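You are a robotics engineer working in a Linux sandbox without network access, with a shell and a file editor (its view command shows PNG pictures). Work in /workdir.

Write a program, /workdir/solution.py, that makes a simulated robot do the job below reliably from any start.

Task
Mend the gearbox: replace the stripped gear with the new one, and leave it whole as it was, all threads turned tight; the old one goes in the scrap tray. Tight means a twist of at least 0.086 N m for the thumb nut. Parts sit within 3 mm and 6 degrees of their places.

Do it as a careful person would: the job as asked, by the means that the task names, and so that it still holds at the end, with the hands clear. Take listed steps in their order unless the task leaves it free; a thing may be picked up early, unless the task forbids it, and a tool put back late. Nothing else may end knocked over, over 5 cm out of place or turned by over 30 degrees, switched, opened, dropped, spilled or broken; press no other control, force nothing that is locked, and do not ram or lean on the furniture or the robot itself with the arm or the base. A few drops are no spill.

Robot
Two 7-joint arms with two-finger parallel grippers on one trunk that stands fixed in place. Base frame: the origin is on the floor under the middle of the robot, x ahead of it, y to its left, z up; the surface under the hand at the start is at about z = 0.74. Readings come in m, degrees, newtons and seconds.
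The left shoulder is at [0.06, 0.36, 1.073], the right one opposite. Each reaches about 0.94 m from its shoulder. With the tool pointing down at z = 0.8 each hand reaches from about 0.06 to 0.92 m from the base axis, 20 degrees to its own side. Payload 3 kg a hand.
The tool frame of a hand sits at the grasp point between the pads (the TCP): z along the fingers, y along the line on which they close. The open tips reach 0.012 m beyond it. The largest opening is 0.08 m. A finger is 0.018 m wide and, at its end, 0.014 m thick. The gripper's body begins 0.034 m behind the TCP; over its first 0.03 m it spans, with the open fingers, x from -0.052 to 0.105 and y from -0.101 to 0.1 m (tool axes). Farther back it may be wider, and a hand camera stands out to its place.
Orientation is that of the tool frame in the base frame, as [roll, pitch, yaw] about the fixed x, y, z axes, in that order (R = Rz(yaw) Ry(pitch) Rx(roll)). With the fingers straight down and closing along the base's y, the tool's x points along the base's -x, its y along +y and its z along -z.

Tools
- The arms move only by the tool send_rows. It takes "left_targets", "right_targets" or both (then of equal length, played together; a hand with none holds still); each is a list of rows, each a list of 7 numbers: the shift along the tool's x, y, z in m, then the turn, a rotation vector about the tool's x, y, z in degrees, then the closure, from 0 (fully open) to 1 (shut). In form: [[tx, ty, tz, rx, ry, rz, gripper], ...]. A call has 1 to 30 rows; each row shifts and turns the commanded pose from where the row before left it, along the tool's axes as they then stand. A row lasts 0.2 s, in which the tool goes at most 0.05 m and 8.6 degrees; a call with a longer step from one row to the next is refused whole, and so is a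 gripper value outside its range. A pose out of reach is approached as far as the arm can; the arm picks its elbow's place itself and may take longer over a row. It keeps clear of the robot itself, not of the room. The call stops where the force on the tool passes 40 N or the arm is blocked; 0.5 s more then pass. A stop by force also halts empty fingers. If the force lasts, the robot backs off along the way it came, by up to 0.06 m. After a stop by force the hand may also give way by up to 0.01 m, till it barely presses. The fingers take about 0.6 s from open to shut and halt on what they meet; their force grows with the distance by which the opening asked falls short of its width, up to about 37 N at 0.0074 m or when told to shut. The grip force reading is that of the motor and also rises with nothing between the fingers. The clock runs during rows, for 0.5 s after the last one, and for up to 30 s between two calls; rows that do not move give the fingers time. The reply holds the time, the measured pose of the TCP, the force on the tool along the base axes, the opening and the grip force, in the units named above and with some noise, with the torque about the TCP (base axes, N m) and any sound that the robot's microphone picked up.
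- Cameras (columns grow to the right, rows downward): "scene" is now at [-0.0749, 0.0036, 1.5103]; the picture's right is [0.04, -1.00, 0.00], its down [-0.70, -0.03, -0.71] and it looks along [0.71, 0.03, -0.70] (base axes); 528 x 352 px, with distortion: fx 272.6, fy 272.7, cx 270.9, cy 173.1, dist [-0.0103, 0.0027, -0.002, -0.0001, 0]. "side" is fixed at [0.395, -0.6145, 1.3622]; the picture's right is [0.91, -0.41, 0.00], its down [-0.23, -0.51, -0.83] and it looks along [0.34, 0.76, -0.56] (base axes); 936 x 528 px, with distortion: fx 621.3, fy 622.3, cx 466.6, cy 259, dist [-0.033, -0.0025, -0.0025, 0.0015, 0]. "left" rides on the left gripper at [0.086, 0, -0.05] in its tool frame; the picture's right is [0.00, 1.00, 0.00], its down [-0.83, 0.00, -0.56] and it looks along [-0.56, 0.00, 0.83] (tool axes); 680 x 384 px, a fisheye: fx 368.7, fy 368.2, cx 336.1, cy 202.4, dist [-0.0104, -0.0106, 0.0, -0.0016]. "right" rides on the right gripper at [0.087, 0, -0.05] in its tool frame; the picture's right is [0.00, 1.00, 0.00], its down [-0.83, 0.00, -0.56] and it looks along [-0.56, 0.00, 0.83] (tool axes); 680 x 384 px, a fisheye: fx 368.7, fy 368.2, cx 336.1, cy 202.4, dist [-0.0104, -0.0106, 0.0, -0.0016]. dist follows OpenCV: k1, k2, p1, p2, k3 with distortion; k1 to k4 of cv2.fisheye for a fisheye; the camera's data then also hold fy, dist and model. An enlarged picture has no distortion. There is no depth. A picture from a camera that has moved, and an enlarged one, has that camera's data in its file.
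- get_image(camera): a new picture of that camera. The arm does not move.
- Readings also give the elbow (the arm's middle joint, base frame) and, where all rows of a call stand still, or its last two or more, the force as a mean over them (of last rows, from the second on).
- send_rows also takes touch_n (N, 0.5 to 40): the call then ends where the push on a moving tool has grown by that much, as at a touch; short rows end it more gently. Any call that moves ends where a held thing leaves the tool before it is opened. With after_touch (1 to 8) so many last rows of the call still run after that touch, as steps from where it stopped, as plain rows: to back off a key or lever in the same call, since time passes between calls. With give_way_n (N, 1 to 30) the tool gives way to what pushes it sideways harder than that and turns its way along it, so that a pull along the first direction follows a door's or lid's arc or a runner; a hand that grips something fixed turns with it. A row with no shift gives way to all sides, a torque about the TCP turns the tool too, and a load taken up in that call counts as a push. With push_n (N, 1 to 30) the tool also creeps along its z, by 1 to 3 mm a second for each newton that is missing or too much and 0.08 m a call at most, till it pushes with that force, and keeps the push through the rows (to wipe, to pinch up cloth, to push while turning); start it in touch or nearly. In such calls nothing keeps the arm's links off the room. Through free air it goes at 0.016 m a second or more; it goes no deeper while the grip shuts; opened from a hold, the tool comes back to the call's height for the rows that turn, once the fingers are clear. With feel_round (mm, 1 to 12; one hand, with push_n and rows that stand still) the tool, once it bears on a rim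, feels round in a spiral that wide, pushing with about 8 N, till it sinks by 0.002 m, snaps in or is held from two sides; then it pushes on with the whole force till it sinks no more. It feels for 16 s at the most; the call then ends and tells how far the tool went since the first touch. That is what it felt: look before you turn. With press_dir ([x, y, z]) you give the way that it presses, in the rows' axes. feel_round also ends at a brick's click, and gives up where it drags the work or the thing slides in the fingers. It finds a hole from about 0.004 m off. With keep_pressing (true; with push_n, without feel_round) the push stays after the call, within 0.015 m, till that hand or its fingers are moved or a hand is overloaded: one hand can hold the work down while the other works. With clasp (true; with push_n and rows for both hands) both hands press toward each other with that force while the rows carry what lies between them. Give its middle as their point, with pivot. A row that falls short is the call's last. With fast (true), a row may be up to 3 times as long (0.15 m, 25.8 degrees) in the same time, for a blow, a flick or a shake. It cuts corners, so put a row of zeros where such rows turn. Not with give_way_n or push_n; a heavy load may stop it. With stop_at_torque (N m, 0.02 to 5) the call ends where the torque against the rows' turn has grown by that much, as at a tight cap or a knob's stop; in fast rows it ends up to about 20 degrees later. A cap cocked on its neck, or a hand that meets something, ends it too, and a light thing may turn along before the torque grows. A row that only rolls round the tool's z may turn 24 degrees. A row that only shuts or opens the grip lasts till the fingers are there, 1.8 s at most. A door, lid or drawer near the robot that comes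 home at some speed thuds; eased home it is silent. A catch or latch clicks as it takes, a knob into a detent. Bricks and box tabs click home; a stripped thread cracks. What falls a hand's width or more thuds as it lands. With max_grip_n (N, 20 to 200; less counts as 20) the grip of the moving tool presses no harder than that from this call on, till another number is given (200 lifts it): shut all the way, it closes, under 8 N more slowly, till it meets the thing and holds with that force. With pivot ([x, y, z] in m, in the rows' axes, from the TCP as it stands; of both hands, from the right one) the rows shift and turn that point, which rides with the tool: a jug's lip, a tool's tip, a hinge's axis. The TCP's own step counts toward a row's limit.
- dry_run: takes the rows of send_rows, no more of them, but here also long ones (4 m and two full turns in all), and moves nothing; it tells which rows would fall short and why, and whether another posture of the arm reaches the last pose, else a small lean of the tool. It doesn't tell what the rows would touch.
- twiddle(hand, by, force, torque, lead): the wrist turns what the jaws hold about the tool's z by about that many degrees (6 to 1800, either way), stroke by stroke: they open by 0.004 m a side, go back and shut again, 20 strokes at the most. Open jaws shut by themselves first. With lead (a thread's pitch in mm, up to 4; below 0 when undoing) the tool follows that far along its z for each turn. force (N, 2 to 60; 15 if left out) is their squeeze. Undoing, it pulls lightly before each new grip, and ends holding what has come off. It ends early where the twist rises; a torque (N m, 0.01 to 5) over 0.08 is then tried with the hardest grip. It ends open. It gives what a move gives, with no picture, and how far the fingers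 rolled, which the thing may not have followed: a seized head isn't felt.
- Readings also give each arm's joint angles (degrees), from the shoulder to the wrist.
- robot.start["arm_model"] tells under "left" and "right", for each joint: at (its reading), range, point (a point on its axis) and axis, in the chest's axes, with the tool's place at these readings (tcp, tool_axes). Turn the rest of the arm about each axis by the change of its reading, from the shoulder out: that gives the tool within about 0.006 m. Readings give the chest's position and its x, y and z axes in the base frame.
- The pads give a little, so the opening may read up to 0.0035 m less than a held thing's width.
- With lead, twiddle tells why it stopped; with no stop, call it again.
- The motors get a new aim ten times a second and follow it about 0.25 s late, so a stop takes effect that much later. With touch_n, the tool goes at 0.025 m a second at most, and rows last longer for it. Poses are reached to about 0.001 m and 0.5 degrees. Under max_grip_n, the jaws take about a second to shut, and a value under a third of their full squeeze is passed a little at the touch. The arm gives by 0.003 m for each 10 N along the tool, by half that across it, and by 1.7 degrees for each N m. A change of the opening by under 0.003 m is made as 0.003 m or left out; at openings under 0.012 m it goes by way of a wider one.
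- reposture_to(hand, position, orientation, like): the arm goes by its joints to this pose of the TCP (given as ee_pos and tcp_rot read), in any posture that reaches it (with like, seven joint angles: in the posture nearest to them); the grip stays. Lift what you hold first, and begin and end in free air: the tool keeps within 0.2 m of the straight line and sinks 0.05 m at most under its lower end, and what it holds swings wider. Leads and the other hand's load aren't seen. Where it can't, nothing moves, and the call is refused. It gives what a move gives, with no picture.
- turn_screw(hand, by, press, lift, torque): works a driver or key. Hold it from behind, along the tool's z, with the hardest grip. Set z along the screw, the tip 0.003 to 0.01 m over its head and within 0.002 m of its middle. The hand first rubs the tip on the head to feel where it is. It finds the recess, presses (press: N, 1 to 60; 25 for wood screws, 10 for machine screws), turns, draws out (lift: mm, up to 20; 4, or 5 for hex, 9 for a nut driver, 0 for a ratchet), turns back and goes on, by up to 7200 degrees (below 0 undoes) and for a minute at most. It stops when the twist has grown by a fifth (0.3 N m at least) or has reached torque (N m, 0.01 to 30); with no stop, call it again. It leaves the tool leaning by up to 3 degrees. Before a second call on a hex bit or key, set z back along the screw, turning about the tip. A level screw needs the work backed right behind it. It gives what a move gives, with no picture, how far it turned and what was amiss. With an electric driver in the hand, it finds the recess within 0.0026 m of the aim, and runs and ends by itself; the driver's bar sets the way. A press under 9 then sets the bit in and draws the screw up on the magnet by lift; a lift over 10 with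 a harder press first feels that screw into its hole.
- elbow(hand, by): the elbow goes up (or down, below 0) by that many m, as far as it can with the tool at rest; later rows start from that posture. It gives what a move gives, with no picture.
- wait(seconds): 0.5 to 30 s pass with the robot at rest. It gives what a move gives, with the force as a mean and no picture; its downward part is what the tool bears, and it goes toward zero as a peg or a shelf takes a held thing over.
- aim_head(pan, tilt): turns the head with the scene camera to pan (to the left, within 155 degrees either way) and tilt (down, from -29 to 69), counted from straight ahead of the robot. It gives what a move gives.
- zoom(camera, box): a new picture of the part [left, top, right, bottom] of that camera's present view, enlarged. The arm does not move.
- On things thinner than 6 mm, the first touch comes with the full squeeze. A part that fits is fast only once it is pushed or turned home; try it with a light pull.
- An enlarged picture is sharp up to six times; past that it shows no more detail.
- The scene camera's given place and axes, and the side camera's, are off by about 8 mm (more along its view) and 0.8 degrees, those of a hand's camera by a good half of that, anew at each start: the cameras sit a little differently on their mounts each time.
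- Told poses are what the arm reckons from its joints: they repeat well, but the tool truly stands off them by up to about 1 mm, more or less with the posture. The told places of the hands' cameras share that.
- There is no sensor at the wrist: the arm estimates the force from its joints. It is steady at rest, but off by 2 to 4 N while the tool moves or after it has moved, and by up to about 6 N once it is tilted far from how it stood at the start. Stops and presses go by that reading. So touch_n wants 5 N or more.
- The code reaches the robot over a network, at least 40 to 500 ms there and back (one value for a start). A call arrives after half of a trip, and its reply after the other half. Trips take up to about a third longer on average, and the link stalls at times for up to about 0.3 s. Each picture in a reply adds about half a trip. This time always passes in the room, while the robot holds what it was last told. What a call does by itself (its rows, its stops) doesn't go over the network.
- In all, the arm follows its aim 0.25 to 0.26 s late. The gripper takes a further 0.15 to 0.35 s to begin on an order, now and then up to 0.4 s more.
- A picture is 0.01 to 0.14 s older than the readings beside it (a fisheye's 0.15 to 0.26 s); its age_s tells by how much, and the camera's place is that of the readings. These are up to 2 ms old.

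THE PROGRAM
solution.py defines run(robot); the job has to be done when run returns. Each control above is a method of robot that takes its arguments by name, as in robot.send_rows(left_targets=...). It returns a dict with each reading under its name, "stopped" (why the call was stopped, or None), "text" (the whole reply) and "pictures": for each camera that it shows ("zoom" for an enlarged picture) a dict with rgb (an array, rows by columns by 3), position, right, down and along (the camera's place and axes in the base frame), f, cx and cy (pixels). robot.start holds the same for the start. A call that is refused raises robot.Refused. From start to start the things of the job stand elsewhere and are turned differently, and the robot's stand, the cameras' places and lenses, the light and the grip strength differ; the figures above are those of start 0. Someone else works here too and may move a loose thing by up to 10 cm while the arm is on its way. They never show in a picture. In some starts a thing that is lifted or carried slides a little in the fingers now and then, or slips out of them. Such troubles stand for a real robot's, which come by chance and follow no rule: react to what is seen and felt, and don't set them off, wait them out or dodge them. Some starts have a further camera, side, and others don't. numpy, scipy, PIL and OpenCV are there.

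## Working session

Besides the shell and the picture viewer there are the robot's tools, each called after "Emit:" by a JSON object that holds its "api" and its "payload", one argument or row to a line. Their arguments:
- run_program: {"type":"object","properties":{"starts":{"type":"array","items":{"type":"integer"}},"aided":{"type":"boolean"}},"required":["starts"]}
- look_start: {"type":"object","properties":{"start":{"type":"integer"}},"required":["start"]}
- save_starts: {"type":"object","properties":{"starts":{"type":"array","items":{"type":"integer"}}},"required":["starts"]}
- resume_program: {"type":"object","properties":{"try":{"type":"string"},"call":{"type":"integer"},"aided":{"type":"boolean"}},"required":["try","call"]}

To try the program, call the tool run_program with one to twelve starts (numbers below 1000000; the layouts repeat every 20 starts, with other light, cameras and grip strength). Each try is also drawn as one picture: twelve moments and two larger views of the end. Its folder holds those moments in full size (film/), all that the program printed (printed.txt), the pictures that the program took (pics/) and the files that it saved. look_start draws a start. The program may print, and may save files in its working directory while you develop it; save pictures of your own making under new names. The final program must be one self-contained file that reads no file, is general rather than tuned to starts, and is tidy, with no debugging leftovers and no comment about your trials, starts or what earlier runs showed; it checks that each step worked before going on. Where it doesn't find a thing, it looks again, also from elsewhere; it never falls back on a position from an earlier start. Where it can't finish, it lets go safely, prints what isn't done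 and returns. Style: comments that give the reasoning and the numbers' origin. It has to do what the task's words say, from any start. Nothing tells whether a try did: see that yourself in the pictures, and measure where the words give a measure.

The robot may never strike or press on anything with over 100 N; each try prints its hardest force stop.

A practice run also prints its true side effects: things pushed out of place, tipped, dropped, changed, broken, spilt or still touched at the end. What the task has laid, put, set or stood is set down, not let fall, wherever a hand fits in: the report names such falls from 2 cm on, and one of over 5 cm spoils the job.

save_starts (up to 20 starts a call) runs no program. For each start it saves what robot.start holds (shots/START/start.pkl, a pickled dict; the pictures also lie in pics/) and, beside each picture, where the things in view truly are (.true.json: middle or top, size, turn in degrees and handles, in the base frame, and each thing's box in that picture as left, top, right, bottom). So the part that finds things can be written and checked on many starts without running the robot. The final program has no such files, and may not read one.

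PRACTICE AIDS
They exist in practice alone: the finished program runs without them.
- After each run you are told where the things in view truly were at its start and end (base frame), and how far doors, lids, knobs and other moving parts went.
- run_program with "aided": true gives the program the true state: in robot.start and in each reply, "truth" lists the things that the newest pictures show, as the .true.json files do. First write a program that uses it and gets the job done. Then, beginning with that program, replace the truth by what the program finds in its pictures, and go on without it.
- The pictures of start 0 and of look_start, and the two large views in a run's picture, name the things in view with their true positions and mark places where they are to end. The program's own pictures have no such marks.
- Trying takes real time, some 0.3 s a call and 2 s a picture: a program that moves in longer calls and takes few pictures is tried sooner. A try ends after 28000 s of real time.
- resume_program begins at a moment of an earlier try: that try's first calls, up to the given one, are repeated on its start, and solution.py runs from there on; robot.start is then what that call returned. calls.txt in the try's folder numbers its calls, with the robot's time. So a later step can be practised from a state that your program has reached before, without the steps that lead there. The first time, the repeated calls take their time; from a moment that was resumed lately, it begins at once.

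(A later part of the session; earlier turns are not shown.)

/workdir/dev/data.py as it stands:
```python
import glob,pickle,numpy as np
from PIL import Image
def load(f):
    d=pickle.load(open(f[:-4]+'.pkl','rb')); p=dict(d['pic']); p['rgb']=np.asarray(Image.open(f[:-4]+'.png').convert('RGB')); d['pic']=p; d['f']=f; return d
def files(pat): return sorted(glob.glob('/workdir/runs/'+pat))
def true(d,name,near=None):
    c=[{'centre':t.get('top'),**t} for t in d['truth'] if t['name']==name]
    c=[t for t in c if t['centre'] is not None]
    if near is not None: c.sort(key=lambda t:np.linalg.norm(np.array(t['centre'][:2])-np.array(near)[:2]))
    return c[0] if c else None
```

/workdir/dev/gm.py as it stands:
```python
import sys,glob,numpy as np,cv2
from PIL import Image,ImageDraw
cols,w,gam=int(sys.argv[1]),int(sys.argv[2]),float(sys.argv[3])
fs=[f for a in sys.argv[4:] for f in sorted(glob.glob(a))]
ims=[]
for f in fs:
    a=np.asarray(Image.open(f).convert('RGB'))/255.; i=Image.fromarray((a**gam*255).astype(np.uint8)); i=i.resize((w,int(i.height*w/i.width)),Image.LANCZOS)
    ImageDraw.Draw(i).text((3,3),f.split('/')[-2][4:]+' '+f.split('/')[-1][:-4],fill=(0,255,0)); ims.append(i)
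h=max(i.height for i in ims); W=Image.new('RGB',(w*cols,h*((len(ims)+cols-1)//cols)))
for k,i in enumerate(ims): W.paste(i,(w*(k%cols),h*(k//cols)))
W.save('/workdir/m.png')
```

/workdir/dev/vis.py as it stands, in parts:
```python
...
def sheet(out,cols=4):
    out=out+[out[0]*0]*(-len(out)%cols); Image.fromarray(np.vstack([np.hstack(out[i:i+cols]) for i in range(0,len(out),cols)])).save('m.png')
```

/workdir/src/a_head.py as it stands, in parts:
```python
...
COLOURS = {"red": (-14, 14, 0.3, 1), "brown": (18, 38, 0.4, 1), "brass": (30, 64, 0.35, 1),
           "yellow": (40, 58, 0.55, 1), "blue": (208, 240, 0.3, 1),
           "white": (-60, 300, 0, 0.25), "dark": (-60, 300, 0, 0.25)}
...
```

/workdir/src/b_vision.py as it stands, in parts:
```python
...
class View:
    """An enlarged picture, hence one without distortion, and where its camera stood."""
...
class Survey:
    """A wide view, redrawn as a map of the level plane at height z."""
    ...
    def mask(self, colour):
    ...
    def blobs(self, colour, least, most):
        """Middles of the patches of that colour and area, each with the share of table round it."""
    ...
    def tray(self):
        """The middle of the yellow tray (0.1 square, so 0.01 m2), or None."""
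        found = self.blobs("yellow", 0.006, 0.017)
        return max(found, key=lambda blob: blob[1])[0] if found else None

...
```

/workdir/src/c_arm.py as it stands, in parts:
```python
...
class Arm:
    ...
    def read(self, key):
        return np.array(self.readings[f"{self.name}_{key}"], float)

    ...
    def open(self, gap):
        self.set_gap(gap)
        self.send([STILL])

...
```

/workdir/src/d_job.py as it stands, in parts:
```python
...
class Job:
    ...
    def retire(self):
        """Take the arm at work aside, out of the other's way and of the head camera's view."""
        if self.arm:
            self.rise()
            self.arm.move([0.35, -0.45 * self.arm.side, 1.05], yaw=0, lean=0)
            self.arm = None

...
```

```bash
cd /workdir && P=runs/016_start5/pics; python dev/gm.py 4 340 1 $P/178_zoom.png $P/189_zoom.png $P/200_zoom.png $P/377_zoom.png $P/388_zoom.png $P/398_zoom.png $P/410_zoom.png $P/392_zoom.png; tail -30 runs/016_start5/log.txt | cut -c1-220; cat runs/016_start5/printed.txt
```

```text
  #337 zoom right [214, 7, 454, 247]
  LOOK k027
SEEN stripped gear right at [ 615. -109.] 0.744 [615.1, -109.4, 757.8] h0 t0 s0.65 cpu 0.8 TRUE [0.615, -0.11, 0.758] tilt 0
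  #338 zoom right [130, 0, 514, 384]
EVENT setback in scrap the scrap tray is not where it was
STEP scrap stripped gear t 771.8 call 339
  #340 send r 20  t 776.4 [0.3492, -0.4496, 1.0499] [179.8, -0.1, 179.7] F [0.9, 2.6, -1.0] op 0.0087  
  #342 zoom scene [128, 85, 400, 267]
  #343 send r 12  t 780.9 [0.6146, -0.1091, 0.9316] [-179.8, -0.3, 159.1] F [-1.5, 0.2, 0.2] op 0.0087  
  #344 send r 1  t 781.7 [0.6147, -0.1093, 0.9318] [180.0, -0.3, 159.1] F [-1.3, 0.5, 0.2] op 0.0087  
  #345 zoom right [216, 10, 456, 250]
  #346 send r 9  t 784.3 [0.6151, -0.1092, 0.9314] [179.8, 0.0, -20.7] F [-2.5, 1.6, 0.6] op 0.0087  
  #347 zoom right [215, 8, 455, 248]
  LOOK k028
SEEN stripped gear right at [ 615. -109.] 0.744 [615.0, -109.4, 757.8] h0 t0 s0.65 cpu 0.8 TRUE [0.615, -0.11, 0.758] tilt 0
  #348 zoom right [112, 0, 496, 384]
EVENT setback in scrap the scrap tray is not where it was
STEP scrap stripped gear t 788.1 call 349
  #350 send r 20  t 792.7 [0.3488, -0.4494, 1.0499] [179.7, 0.4, 179.8] F [-1.0, 2.6, 1.0] op 0.0087  
  #352 zoom scene [128, 85, 400, 267]
  #354 zoom scene [128, 85, 400, 267]
  #355 send r 12  t 798.7 [0.6146, -0.1089, 0.9315] [-179.7, 0.1, 159.2] F [-1.7, 1.1, 0.9] op 0.0087  
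  #356 send r 1  t 799.5 [0.6147, -0.1091, 0.9318] [-179.9, 0.1, 159.2] F [-1.7, 1.4, 0.8] op 0.0087  
  #357 zoom right [216, 8, 456, 248]
  #358 send r 9  t 802.1 [0.6149, -0.109, 0.9318] [179.9, 0.1, -20.9] F [-0.8, 1.8, 0.9] op 0.0087  
  #359 zoom right [216, 7, 456, 247]
  LOOK k029
SEEN stripped gear right at [ 615. -109.] 0.744 [615.1, -109.2, 757.8] h0 t0 s0.68 cpu 0.7 TRUE [0.615, -0.11, 0.758] tilt 0
  #360 zoom right [98, 0, 482, 384]
  #361 send r 20  t 807.7 [0.349, -0.4499, 1.0506] [-179.9, -0.1, 179.8] F [-0.7, 3.0, -0.1] op 0.0087  
Setback: the scrap tray is not where it was.
Setback: the scrap tray is not where it was.
Setback: the scrap tray is not where it was.
Setback: the scrap tray is not where it was.
The gearbox is mended.
```

View /workdir/m.png

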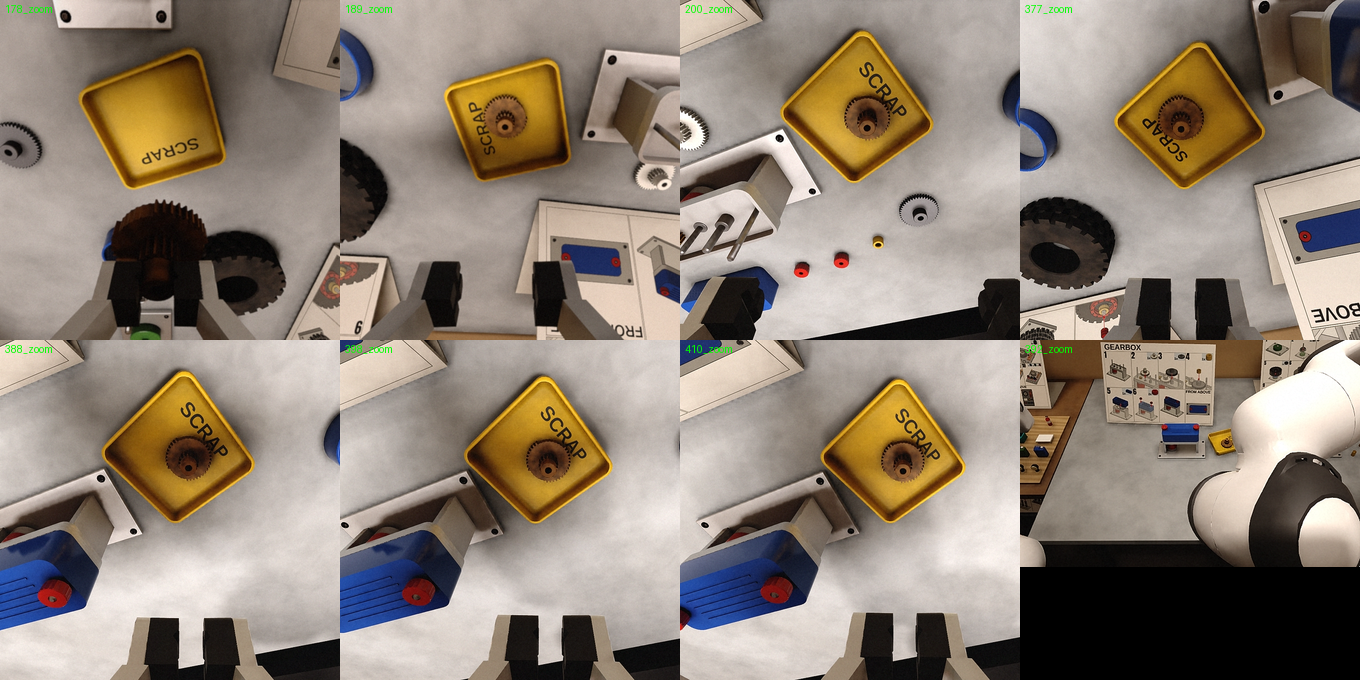

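```bash
cd /workdir && cat > dev/t8.py <<'E'
exec(open('dev/vis.py').read())
import json
P='runs/016_start5/pics/'
out=[]
for n in (178,189,200,377,388,398,410,392):
    j=json.load(open(P+'%03d_zoom.json'%n)); j['rgb']=np.asarray(Image.open(P+'%03d_zoom.png'%n).convert('RGB'))
    v=View(j,0); s=Survey(v,.755)
    m=s.mask('yellow'); print(n,v.grey,s.tray(),[(b[0].round(3)) for b in s.blobs('yellow',0.001,0.03)],m.sum()*4e-6)
    im=np.clip(s.rgb*128,0,255).astype(np.uint8); im2=im.copy(); im2[m]=(255,0,255)
    c=(slice(230,360),slice(150,280))
    hsv=cv2.cvtColor(s.rgb,cv2.COLOR_RGB2HSV)[c]; sel=hsv[...,1]>.55; print('  hue pct',np.percentile(hsv[sel][:,0],[2,10,25,50,75,90]).round())
    out+= [cv2.resize(x[c],(260,260),interpolation=0) for x in (im,im2)]
sheet(out,4)
E
python dev/t8.py
```

```text
178 [153. 141. 133.] [ 0.60917594 -0.11002081  0.755     ] [array([ 0.609, -0.11 ,  0.755])] 0.007359999999999999
  hue pct [11. 16. 25. 41. 45. 46.]
189 [167. 154. 145.] None [array([ 0.601, -0.112,  0.755])] 0.004696
  hue pct [22. 28. 33. 40. 45. 46.]
200 [179. 170. 164.] [ 0.61714683 -0.10447612  0.755     ] [array([ 0.617, -0.104,  0.755])] 0.007111999999999999
  hue pct [21. 28. 35. 43. 44. 45.]
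377 [174. 167. 161.] None [array([ 0.62 , -0.109,  0.755])] 0.005096
  hue pct [20. 26. 33. 40. 42. 44.]
388 [197. 188. 182.] None [array([ 0.656, -0.121,  0.755]), array([ 0.593, -0.108,  0.755])] 0.004612
  hue pct [18. 23. 30. 39. 42. 44.]
398 [195. 186. 180.] None [array([ 0.624, -0.116,  0.755])] 0.00556
  hue pct [19. 25. 31. 40. 43. 44.]
410 [199. 190. 183.] [ 0.62308518 -0.11085176  0.755     ] [array([ 0.623, -0.111,  0.755])] 0.006712
  hue pct [19. 27. 34. 42. 44. 45.]
392 [168. 157. 142.] [ 0.64310548 -0.08057522  0.755     ] [array([ 0.643, -0.081,  0.755])] 0.007084
  hue pct [ 15.  31.  41.  44.  47. 223.]
```

View /workdir/m.png

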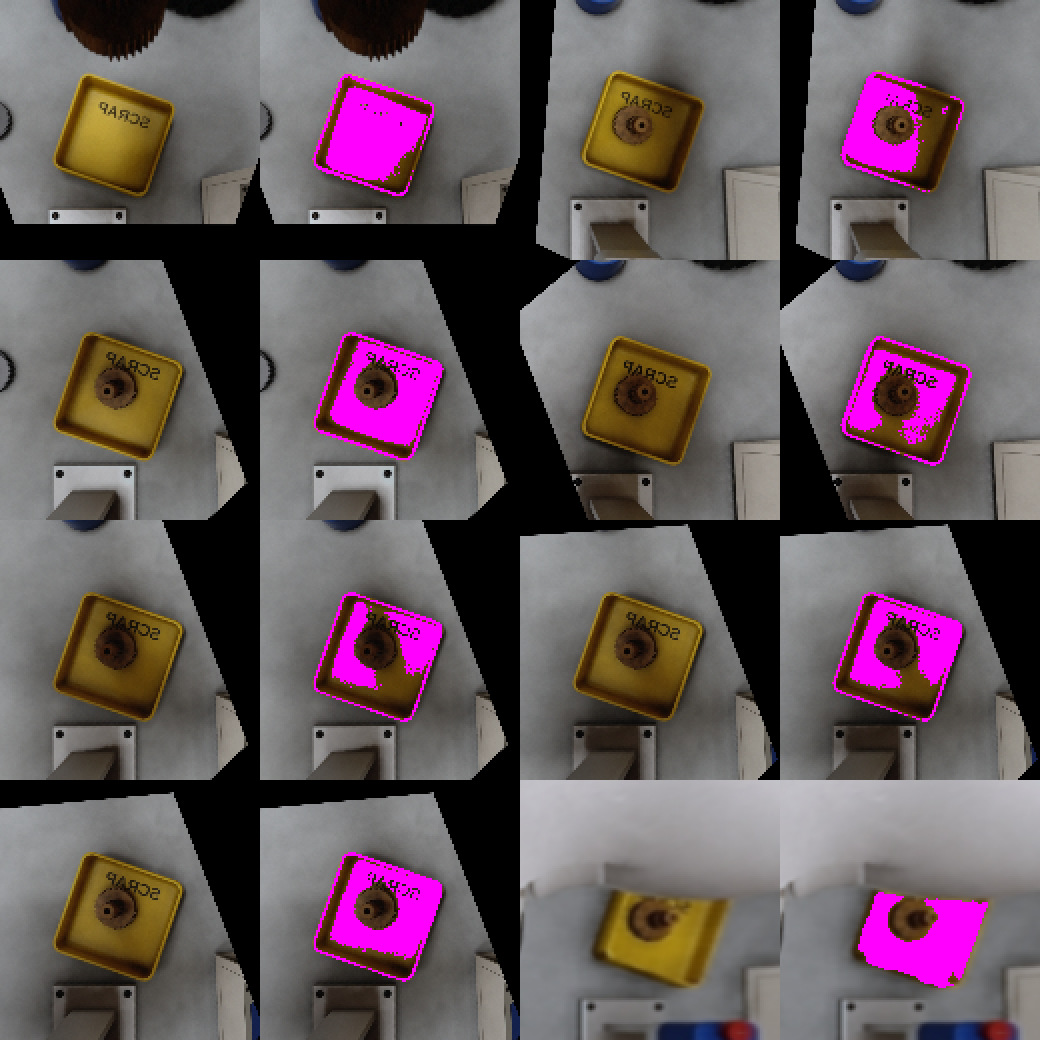

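```bash
cd /workdir && cat dev/t7.py; cat dev/data.py; head -c 1500 runs/016_start5/calls.txt; P=runs/016_start5/pics; python dev/gm.py 3 450 1 $P/005_zoom.png $P/193_zoom.png $P/381_zoom.png $P/392_zoom.png $P/402_zoom.png $P/404_zoom.png
```

```text
exec(open('dev/vis.py').read())
out=[]
for f in files('014_start*/*headz_start.png')+files('014_start*/*headz_setback.png')[:6]:
    d=load(f); v=View(d['pic'],0); t0=time.time(); n=Survey(v,.855).nuts_on_cover(); c=true(d,'gearbox cover'); err=np.zeros(3)
    if n and 'start.png' in f: err[:2]=np.array(c['centre'][:2])-np.mean(n,0)[:2]
    v=View(d['pic'],err); S=Survey(v,.748); t=S.tray(); tt=true(d,'scrap tray')
    s='%s nuts %s err %s tray %s '%(f[18:32],n and round(float(distance(*n)),3),(err[:2]*1000).round(),(t is not None and tt and ((t[:2]-tt['centre'][:2])*1000).round()))
    for name,k in K.items():
        if 'start.png' in f and k is not NEW: continue
        tr=[np.array(q['centre']) for q in d['truth'] if q['name']==name and 'centre' in q]
        s+=' %s:%s'%(name[:4],[(int(min([distance(m,q) for q in tr]+[.999])*1000),round(float(b),1)) for m,b in S.candidates(k)])
    print(s,round(time.time()-t0,1))
    im=np.clip(S.rgb*140,0,255).astype(np.uint8); im[S.bare,1]=200; im[S.mask('white')]=(255,0,255); out.append(np.ascontiguousarray(im.transpose(1,0,2)[::-1,::-1][:,50:-50]))
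sheet(out[:15],3)
import glob,pickle,numpy as np
from PIL import Image
def load(f):
    d=pickle.load(open(f[:-4]+'.pkl','rb')); p=dict(d['pic']); p['rgb']=np.asarray(Image.open(f[:-4]+'.png').convert('RGB')); d['pic']=p; d['f']=f; return d
def files(pat): return sorted(glob.glob('/workdir/runs/'+pat))
def true(d,name,near=None):
    c=[{'centre':t.get('top'),**t} for t in d['truth'] if t['name']==name]
    c=[t for t in c if t['centre'] is not None]
    if near is not None: c.sort(key=lambda t:np.linalg.norm(np.array(t['centre'][:2])-np.array(near)[:2]))
    return c[0] if c else None
1 2.6 s send_rows
2 5.1 s send_rows
3 6.3 s aim_head
4 6.4 s zoom
5 10.0 s send_rows
6 10.8 s send_rows
7 10.9 s zoom
8 13.5 s send_rows
9 13.6 s zoom
10 15.0 s send_rows
11 15.8 s send_rows
12 15.9 s zoom
13 18.4 s send_rows
14 18.5 s zoom
15 22.4 s send_rows
16 25.6 s send_rows
17 26.4 s send_rows
18 26.4 s zoom
19 29.0 s send_rows
20 29.1 s zoom
21 30.6 s send_rows
22 31.4 s send_rows
23 31.4 s zoom
24 34.0 s send_rows
25 34.1 s zoom
26 36.0 s send_rows
27 36.8 s send_rows
28 36.9 s zoom
29 39.4 s send_rows
30 39.5 s zoom
31 41.0 s send_rows
32 41.9 s send_rows
33 42.0 s zoom
34 44.5 s send_rows
35 44.6 s zoom
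36 48.7 s send_rows
37 49.5 s send_rows
38 51.1 s send_rows
39 53.2 s send_rows
40 54.2 s send_rows
41 56.6 s send_rows
42 57.4 s send_rows
43 57.5 s zoom
44 60.0 s send_rows
45 60.1 s zoom
46 64.3 s send_rows
47 65.9 s send_rows
48 71.3 s send_rows
49 78.3 s send_rows
50 85.8 s send_rows
51 93.2 s send_rows
52 100.7 s send_rows
53 108.1 s send_rows
54 114.9 s send_rows
55 122.5 s send_rows
56 129.9 s send_rows
57 131.1 s send_rows
58 132.1 s send_rows
59 137.8 s send_rows
60 139.8 s send_rows
61 140.8 s send_rows
62 142.2 s send_rows
63 144.8 s send_rows
64 145.6 s send_rows
65 145.7 s zoom
66 148.3 s send_rows
67 148.4 s zoom
68 152.5 s send_rows
69 154.1 s send_rows
70 159.6 s send_rows
71 166.6 s send_rows
72 173.8 s send_rows
73 181.4 s send_rows
74 189.1 s send_rows
75 196.5 s send_rows
76 204.2 s send_rows
77 211.9 s send_rows
78 219.3 s send_rows
79 220.5 s s
```

View /workdir/m.png

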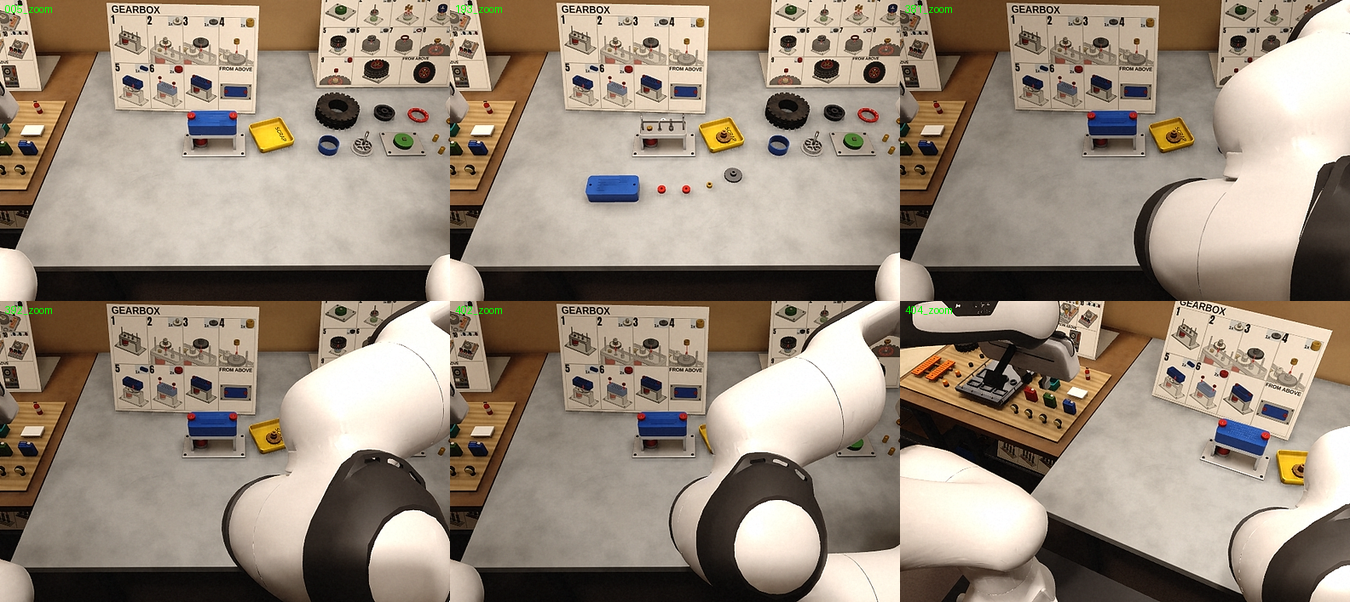

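```bash
cd /workdir
cat > dev/t8.py <<'E'
exec(open('dev/vis.py').read())
import json
items=[]
for st,tr in ((5,(.618,-.11)),(0,None)):
  for f in sorted(glob.glob('runs/016_start%d/pics/*_zoom.json'%st)):
    j=json.load(open(f))
    if j['f']<700:
        j['rgb']=np.asarray(Image.open(f[:-4]+'png').convert('RGB')); items.append((f[9:-10],j,tr))
for f in files('014_start*/*headz_start.png'):
    d=load(f); items.append((f[18:26],d['pic'],true(d,'scrap tray')['centre']))
print(sorted(set(f.split('/')[-1][5:] for f in files('014_start0/p*.png'))))
for n,j,tr in items:
    s=Survey(View(j,0),.755); line=n
    for lo,sat in ((40,.55),(34,.55),(30,.6),(25,.6)):
        COLOURS['yellow']=(lo,58,sat,1)
        patches,count=ndimage.label(ndimage.binary_fill_holes(s.mask('yellow'))); ar=np.bincount(patches.ravel())*4e-6
        r=[(s.places[patches==l].mean(0)[:2]*1000).round().astype(int).tolist()+[round(ar[l]*1e4)] for l in np.flatnonzero((ar>.004)&(ar<.03))]
        line+=' | '+str(r)
    print(line,tr and np.round(tr[:2],3))
E
python dev/t8.py
```

```text
['head_end.png', 'head_start.png', 'headz_end.png', 'headz_start.png', 'in_brass-spacer_a.png', 'in_brass-spacer_c.png', 'in_brass-spacer_d.png', 'in_gearbox-cover_a.png', 'in_gearbox-cover_c.png', 'in_gearbox-cover_d.png', 'in_new-gear_a.png', 'in_new-gear_c.png', 'in_output-gear_a.png', 'in_output-gear_c.png', 'in_output-gear_d.png', 'in_stripped-gear_a.png', 'in_stripped-gear_d.png', 'in_thumb-nut_a.png', 'in_thumb-nut_c.png', 'in_thumb-nut_d.png', 'look_brass-spacer_box0.png', 'look_brass-spacer_tab0.png', 'look_gearbox-cover_box0.png', 'look_gearbox-cover_tab0.png', 'look_new-gear_tab0.png', 'look_output-gear_tab0.png', 'look_stripped-gear_box0.png', 'look_thumb-nut_box0.png', 'look_thumb-nut_box1.png', 'look_thumb-nut_box2.png',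 'look_thumb-nut_tab0.png', 'wide_gearbox-cover.png', 'wide_new-gear.png', 'wide_scrapped.png', 'wide_tray.png']
start5/pics/005 | [[640, -95, 113]] | [[640, -94, 113]] | [[640, -94, 112]] | [[640, -94, 112], [935, 557, 102]] [ 0.618 -0.11 ]
start5/pics/115 | [[616, -90, 86]] | [[614, -93, 98]] | [[610, -87, 68]] | [[610, -87, 68]] [ 0.618 -0.11 ]
start5/pics/117 | [[623, -96, 80]] | [[623, -96, 82]] | [[623, -96, 82]] | [[623, -96, 82]] [ 0.618 -0.11 ]
start5/pics/178 | [[609, -110, 88]] | [[613, -105, 101]] | [[613, -105, 101]] | [[613, -105, 101]] [ 0.618 -0.11 ]
start5/pics/189 | [[601, -112, 46]] | [[622, -109, 102]] | [[622, -109, 102]] | [[622, -109, 102]] [ 0.618 -0.11 ]
start5/pics/193 | [[640, -95, 113]] | [[640, -94, 113]] | [[640, -94, 112]] | [[640, -94, 112], [936, 556, 99]] [ 0.618 -0.11 ]
start5/pics/200 | [[617, -104, 112]] | [[617, -105, 113]] | [[617, -105, 112]] | [[617, -105, 112]] [ 0.618 -0.11 ]
start5/pics/208 | [[625, -86, 57]] | [[624, -87, 64]] | [[622, -85, 58]] | [[622, -85, 58]] [ 0.618 -0.11 ]
start5/pics/211 | [[622, -96, 62]] | [[622, -97, 70]] | [[619, -94, 64]] | [[619, -94, 65]] [ 0.618 -0.11 ]
start5/pics/286 | [] | [] | [] | [] [ 0.618 -0.11 ]
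start5/pics/288 | [] | [] | [] | [] [ 0.618 -0.11 ]
start5/pics/377 | [[620, -109, 50]] | [[625, -100, 114]] | [[625, -100, 113]] | [[625, -100, 113]] [ 0.618 -0.11 ]
start5/pics/381 | [[639, -93, 100]] | [[640, -95, 114]] | [[639, -94, 112]] | [[639, -94, 112], [854, 535, 233]] [ 0.618 -0.11 ]
start5/pics/388 | [] | [[617, -104, 114]] | [[617, -104, 113]] | [[617, -104, 113]] [ 0.618 -0.11 ]
start5/pics/392 | [[643, -81, 69]] | [[639, -84, 91]] | [[639, -84, 88]] | [[639, -84, 88], [848, 547, 263]] [ 0.618 -0.11 ]
start5/pics/398 | [[624, -116, 55]] | [[617, -104, 114]] | [[617, -104, 113]] | [[617, -104, 113]] [ 0.618 -0.11 ]
start5/pics/402 | [] | [] | [] | [[846, 546, 267]] [ 0.618 -0.11 ]
start5/pics/404 | [[637, -66, 62]] | [[636, -67, 65]] | [[636, -67, 66]] | [[635, -68, 67], [936, 567, 107]] [ 0.618 -0.11 ]
start5/pics/410 | [[623, -111, 85]] | [[617, -104, 113]] | [[617, -104, 113]] | [[617, -104, 113]] [ 0.618 -0.11 ]
start0/pics/005 | [[639, -178, 106]] | [[639, -178, 110]] | [[639, -178, 108]] | [[639, -178, 108], [851, 487, 268]] None
start0/pics/100 | [[639, -176, 110]] | [[642, -174, 116]] | [[642, -174, 115]] | [[306, -420, 172], [642, -174, 116]] None
start0/pics/103 | [] | [] | [] | [] None
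start0/pics/165 | [[641, -190, 63]] | [[645, -187, 104]] | [[645, -188, 104]] | [[646, -188, 104]] None
start0/pics/176 | [[630, -174, 73]] | [[634, -176, 103]] | [[634, -176, 103]] | [[634, -176, 103]] None
start0/pics/245 | [[640, -184, 90]] | [[642, -186, 113]] | [[641, -186, 114]] | [[641, -186, 114]] None
start0/pics/247 | [] | [] | [] | [] None
start0/pics/335 | [[653, -181, 102]] | [[653, -181, 104]] | [[653, -181, 103]] | [[653, -181, 103]] None
start0/p | [[639, -178, 106]] | [[638, -178, 110]] | [[638, -178, 108]] | [[638, -178, 108], [831, 474, 257]] [ 0.644 -0.179]
start1/p | [[629, -268, 112]] | [[628, -269, 118]] | [[628, -269, 117], [909, 366, 42], [808, 393, 52]] | [[628, -269, 117], [824, 370, 285], [760, 515, 50]] [ 0.627 -0.258]
start11/ | [[642, 292, 113]] | [[642, 292, 113]] | [[642, 292, 113]] | [[642, 292, 113], [911, 576, 143]] [0.653 0.292]
start13/ | [[507, -89, 108]] | [[507, -89, 108]] | [[507, -89, 105], [944, 493, 82]] | [[507, -89, 105], [690, 459, 42], [936, 502, 123]] [ 0.514 -0.091]
start15/ | [[686, -150, 116]] | [[685, -150, 117]] | [[685, -150, 116]] | [[685, -150, 116], [848, 509, 262]] [ 0.671 -0.135]
start18/ | [[610, -135, 104]] | [[609, -137, 109]] | [[609, -136, 107]] | [[609, -136, 107], [882, 481, 190]] [ 0.629 -0.136]
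start2/p | [[582, -222, 108]] | [[582, -222, 109]] | [[582, -222, 107]] | [[582, -222, 107]] [ 0.598 -0.222]
start3/p | [[569, -164, 107]] | [[569, -164, 107]] | [[569, -164, 106]] | [[569, -164, 106], [857, 491, 216]] [ 0.592 -0.185]
start4/p | [[648, -143, 121]] | [[648, -143, 121]] | [[648, -143, 119]] | [[648, -143, 119], [873, 549, 236]] [ 0.622 -0.145]
start5/p | [[640, -95, 115]] | [[639, -95, 115]] | [[639, -95, 113]] | [[639, -95, 113], [936, 553, 105]] [ 0.621 -0.103]
start6/p | [[633, -188, 105]] | [[632, -188, 109]] | [[632, -187, 108], [871, 489, 95]] | [[632, -187, 108], [841, 482, 260]] [ 0.646 -0.195]
start9/p | [[693, -71, 115]] | [[693, -71, 116]] | [[692, -71, 114]] | [[692, -71, 114], [906, 576, 122]] [ 0.688 -0.076]
```

```bash
cd /workdir && awk '/STEP put_on thumb nut/{c++} c==1' runs/016_start5/log.txt | cut -c1-330 | sed -n 10,45p; grep -h "twid" runs/016_start*/log.txt | cut -c1-420
```

```text
  #264 send r 14  t 537.2 [0.44, 0.0547, 0.7687] [-180.0, 0.1, -72.5] F [-0.8, 0.4, 1.3] op 0.04  
  #265 send r 4 {'touch_n': 6} t 538.6 [0.4404, 0.0554, 0.7546] [-180.0, 0.1, -72.5] F [-1.2, 0.4, 1.9] op 0.04  
  #266 send r 1 {'max_grip_n': 30} t 540.4 [0.4403, 0.0555, 0.7547] [-180.0, 0.1, -72.5] F [-1.0, 0.7, 1.7] op 0.0189  
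  #267 send r 7  t 542.4 [0.4402, 0.0549, 0.91] [-180.0, 0.1, -72.5] F [-1.4, 1.5, -0.9] op 0.0189  
  #268 send r 8  t 544.6 [0.5905, 0.1065, 0.8865] [179.9, -0.2, -89.8] F [-0.5, 1.9, 0.8] op 0.0189  
  #269 send r 7 {'touch_n': 6} t 546.4 [0.5913, 0.1068, 0.8726] [179.9, -0.2, -89.8] F [-0.1, 1.7, 1.6] op 0.0189 STOP stopped in row 6 (right hand): the force on the tool changed by as much as was asked; the commanded pose now lies on the row's line, as far along as the tool got 
  #270 send r 3 {'touch_n': 6} t 547.5 [0.5912, 0.1071, 0.8724] [179.9, -0.2, -89.8] F [-0.4, 1.7, 0.5] op 0.0189 STOP stopped in row 3 (right hand): the force on the tool changed by as much as was asked; the commanded pose now lies on the row's line, as far along as the tool got 
  #271 send r 3 {'push_n': 8, 'feel_round': 4} t 550.1 [0.592, 0.1075, 0.8656] [179.9, -0.2, -89.8] F [-0.8, 1.9, 2.1] op 0.0189 STOP stopped in row 3 (right hand): it sank and bears again, or is held from two sides; the commanded pose is now the measured one the right tool went since the first touch: [0.0007, 0.0006, -0.0066]
  #272 send r 6 {'push_n': 5} t 552.1 [0.5922, 0.1069, 0.8653] [-179.8, 0.0, 150.1] F [-1.5, 0.0, 5.1] op 0.0189  
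  #273 send r 1  t 553.4 [0.5921, 0.1078, 0.8636] [-179.8, 0.0, 150.1] F [-0.8, 0.7, 1.6] op 0.0279  
  #274 send r 1  t 554.2 [0.5921, 0.1077, 0.8652] [-179.8, 0.0, 150.1] F [-1.0, 0.8, 0.8] op 0.0279  
  #275 send r 24 {'max_grip_n': 20} t 560.6 [0.5917, 0.1075, 0.8649] [-180.0, 0.1, 134.1] F [-0.5, -0.4, 0.7] op 0.018  
  #276 send r 25 {'max_grip_n': 20} t 567.7 [0.5919, 0.1073, 0.8639] [179.9, 0.1, 134.5] F [-0.9, 0.9, 0.1] op 0.018  
  #277 send r 25 {'max_grip_n': 20} t 574.9 [0.5917, 0.1075, 0.8637] [-180.0, 0.1, 134.5] F [0.8, 1.0, 0.6] op 0.018  
  #278 send r 25 {'max_grip_n': 20} t 581.9 [0.5917, 0.1075, 0.8633] [179.9, 0.0, 134.1] F [-2.5, -1.2, -0.1] op 0.018  
  #279 send r 25 {'max_grip_n': 20} t 588.9 [0.5916, 0.1077, 0.8625] [180.0, 0.1, 133.9] F [-4.3, -1.6, -0.2] op 0.018  
  #280 send r 25 {'max_grip_n': 20} t 595.7 [0.5917, 0.1075, 0.8615] [179.9, 0.0, 133.9] F [-0.4, 1.0, 0.9] op 0.018  
  #281 send r 25 {'max_grip_n': 20} t 602.7 [0.5918, 0.1075, 0.861] [-180.0, 0.0, 134.4] F [-0.5, 1.1, -0.7] op 0.018  
  #282 send r 25 {'max_grip_n': 20} t 610.2 [0.5913, 0.1077, 0.8609] [179.8, 0.1, 134.2] F [-1.2, 0.9, 2.0] op 0.0186  
  #283 send r 1  t 611.4 [0.5923, 0.1076, 0.8609] [179.8, 0.1, 134.3] F [-0.4, 0.8, 0.9] op 0.0285  
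  #284 send r 6  t 613.2 [0.5922, 0.1073, 0.8606] [179.8, 0.0, -93.3] F [0.0, 2.0, -0.1] op 0.0285  
  #285 send r 1  t 614.0 [0.5925, 0.1075, 0.8598] [179.8, 0.0, -93.8] F [-0.4, 1.4, 0.0] op 0.0285  
  #286 twid r 0 {'by': 360, 'force': 15, 'lead': 0.8, 'torque': 0.16} t 626.3 [0.592, 0.1074, 0.8598] [180.0, 0.0, -99.6] F [0.4, 2.3, 0.8] op 0.0291 STOP the twist at the wrist rose to the torque asked for fingers rolled: 2.0 / strokes: 2 / stopped: the twist at the wrist rose to the torque asked for
  #287 send r 1  t 627.1 [0.5918, 0.1072, 0.8818] [180.0, 0.1, -99.6] F [-0.6, 1.1, -0.3] op 0.0291  
  #288 send r 1  t 628.7 [0.5919, 0.1071, 0.8819] [180.0, 0.0, -99.6] F [-0.4, 0.9, 0.3] op 0.0102  
  #289 send r 7 {'touch_n': 6} t 630.3 [0.5921, 0.1074, 0.8704] [180.0, 0.0, -99.6] F [0.7, 1.7, 2.6] op 0.0102 STOP stopped in row 5 (right hand): the force on the tool changed by as much as was asked; the commanded pose now lies on the row's line, as far along as the tool got 
  #290 send r 1  t 631.1 [0.592, 0.1074, 0.91] [-179.9, 0.1, -99.6] F [-1.1, 1.5, 1.5] op 0.0102  
FELT thumb nut 0.6
  #244 twid l 0 {'by': 360, 'force': 15, 'lead': 0.8, 'torque': 0.16} t 668.9 [0.6918, 0.0581, 0.8598] [-180.0, -0.1, 97.6] F [0.4, 0.5, -0.5] op 0.0301 STOP the twist at the wrist rose to the torque asked for fingers rolled: 11.0 / strokes: 2 / stopped: the twist at the wrist rose to the torque asked for
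  #274 twid l 0 {'by': 360, 'force': 15, 'lead': 0.8, 'torque': 0.16} t 786.1 [0.6923, -0.0497, 0.8599] [-179.9, 0.1, 98.2] F [0.9, 2.7, 0.2] op 0.0291 STOP the twist at the wrist rose to the torque asked for fingers rolled: 2.0 / strokes: 2 / stopped: the twist at the wrist rose to the torque asked for
  #286 twid r 0 {'by': 360, 'force': 15, 'lead': 0.8, 'torque': 0.16} t 626.3 [0.592, 0.1074, 0.8598] [180.0, 0.0, -99.6] F [0.4, 2.3, 0.8] op 0.0291 STOP the twist at the wrist rose to the torque asked for fingers rolled: 2.0 / strokes: 2 / stopped: the twist at the wrist rose to the torque asked for
  #316 twid r 0 {'by': 360, 'force': 15, 'lead': 0.8, 'torque': 0.16} t 729.8 [0.592, 0.0012, 0.8607] [180.0, 0.3, -92.5] F [-0.8, 1.8, 0.6] op 0.0301 STOP the twist at the wrist rose to the torque asked for fingers rolled: 48.0 / strokes: 2 / stopped: the twist at the wrist rose to the torque asked for
  #318 twid r 0 {'by': 360, 'force': 15, 'lead': 0.8, 'torque': 0.16} t 742.6 [0.592, 0.0006, 0.8607] [180.0, 0.4, -93.3] F [-1.8, 2.7, 0.3] op 0.0291 STOP the twist at the wrist rose to the torque asked for fingers rolled: 2.0 / strokes: 2 / stopped: the twist at the wrist rose to the torque asked for
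```

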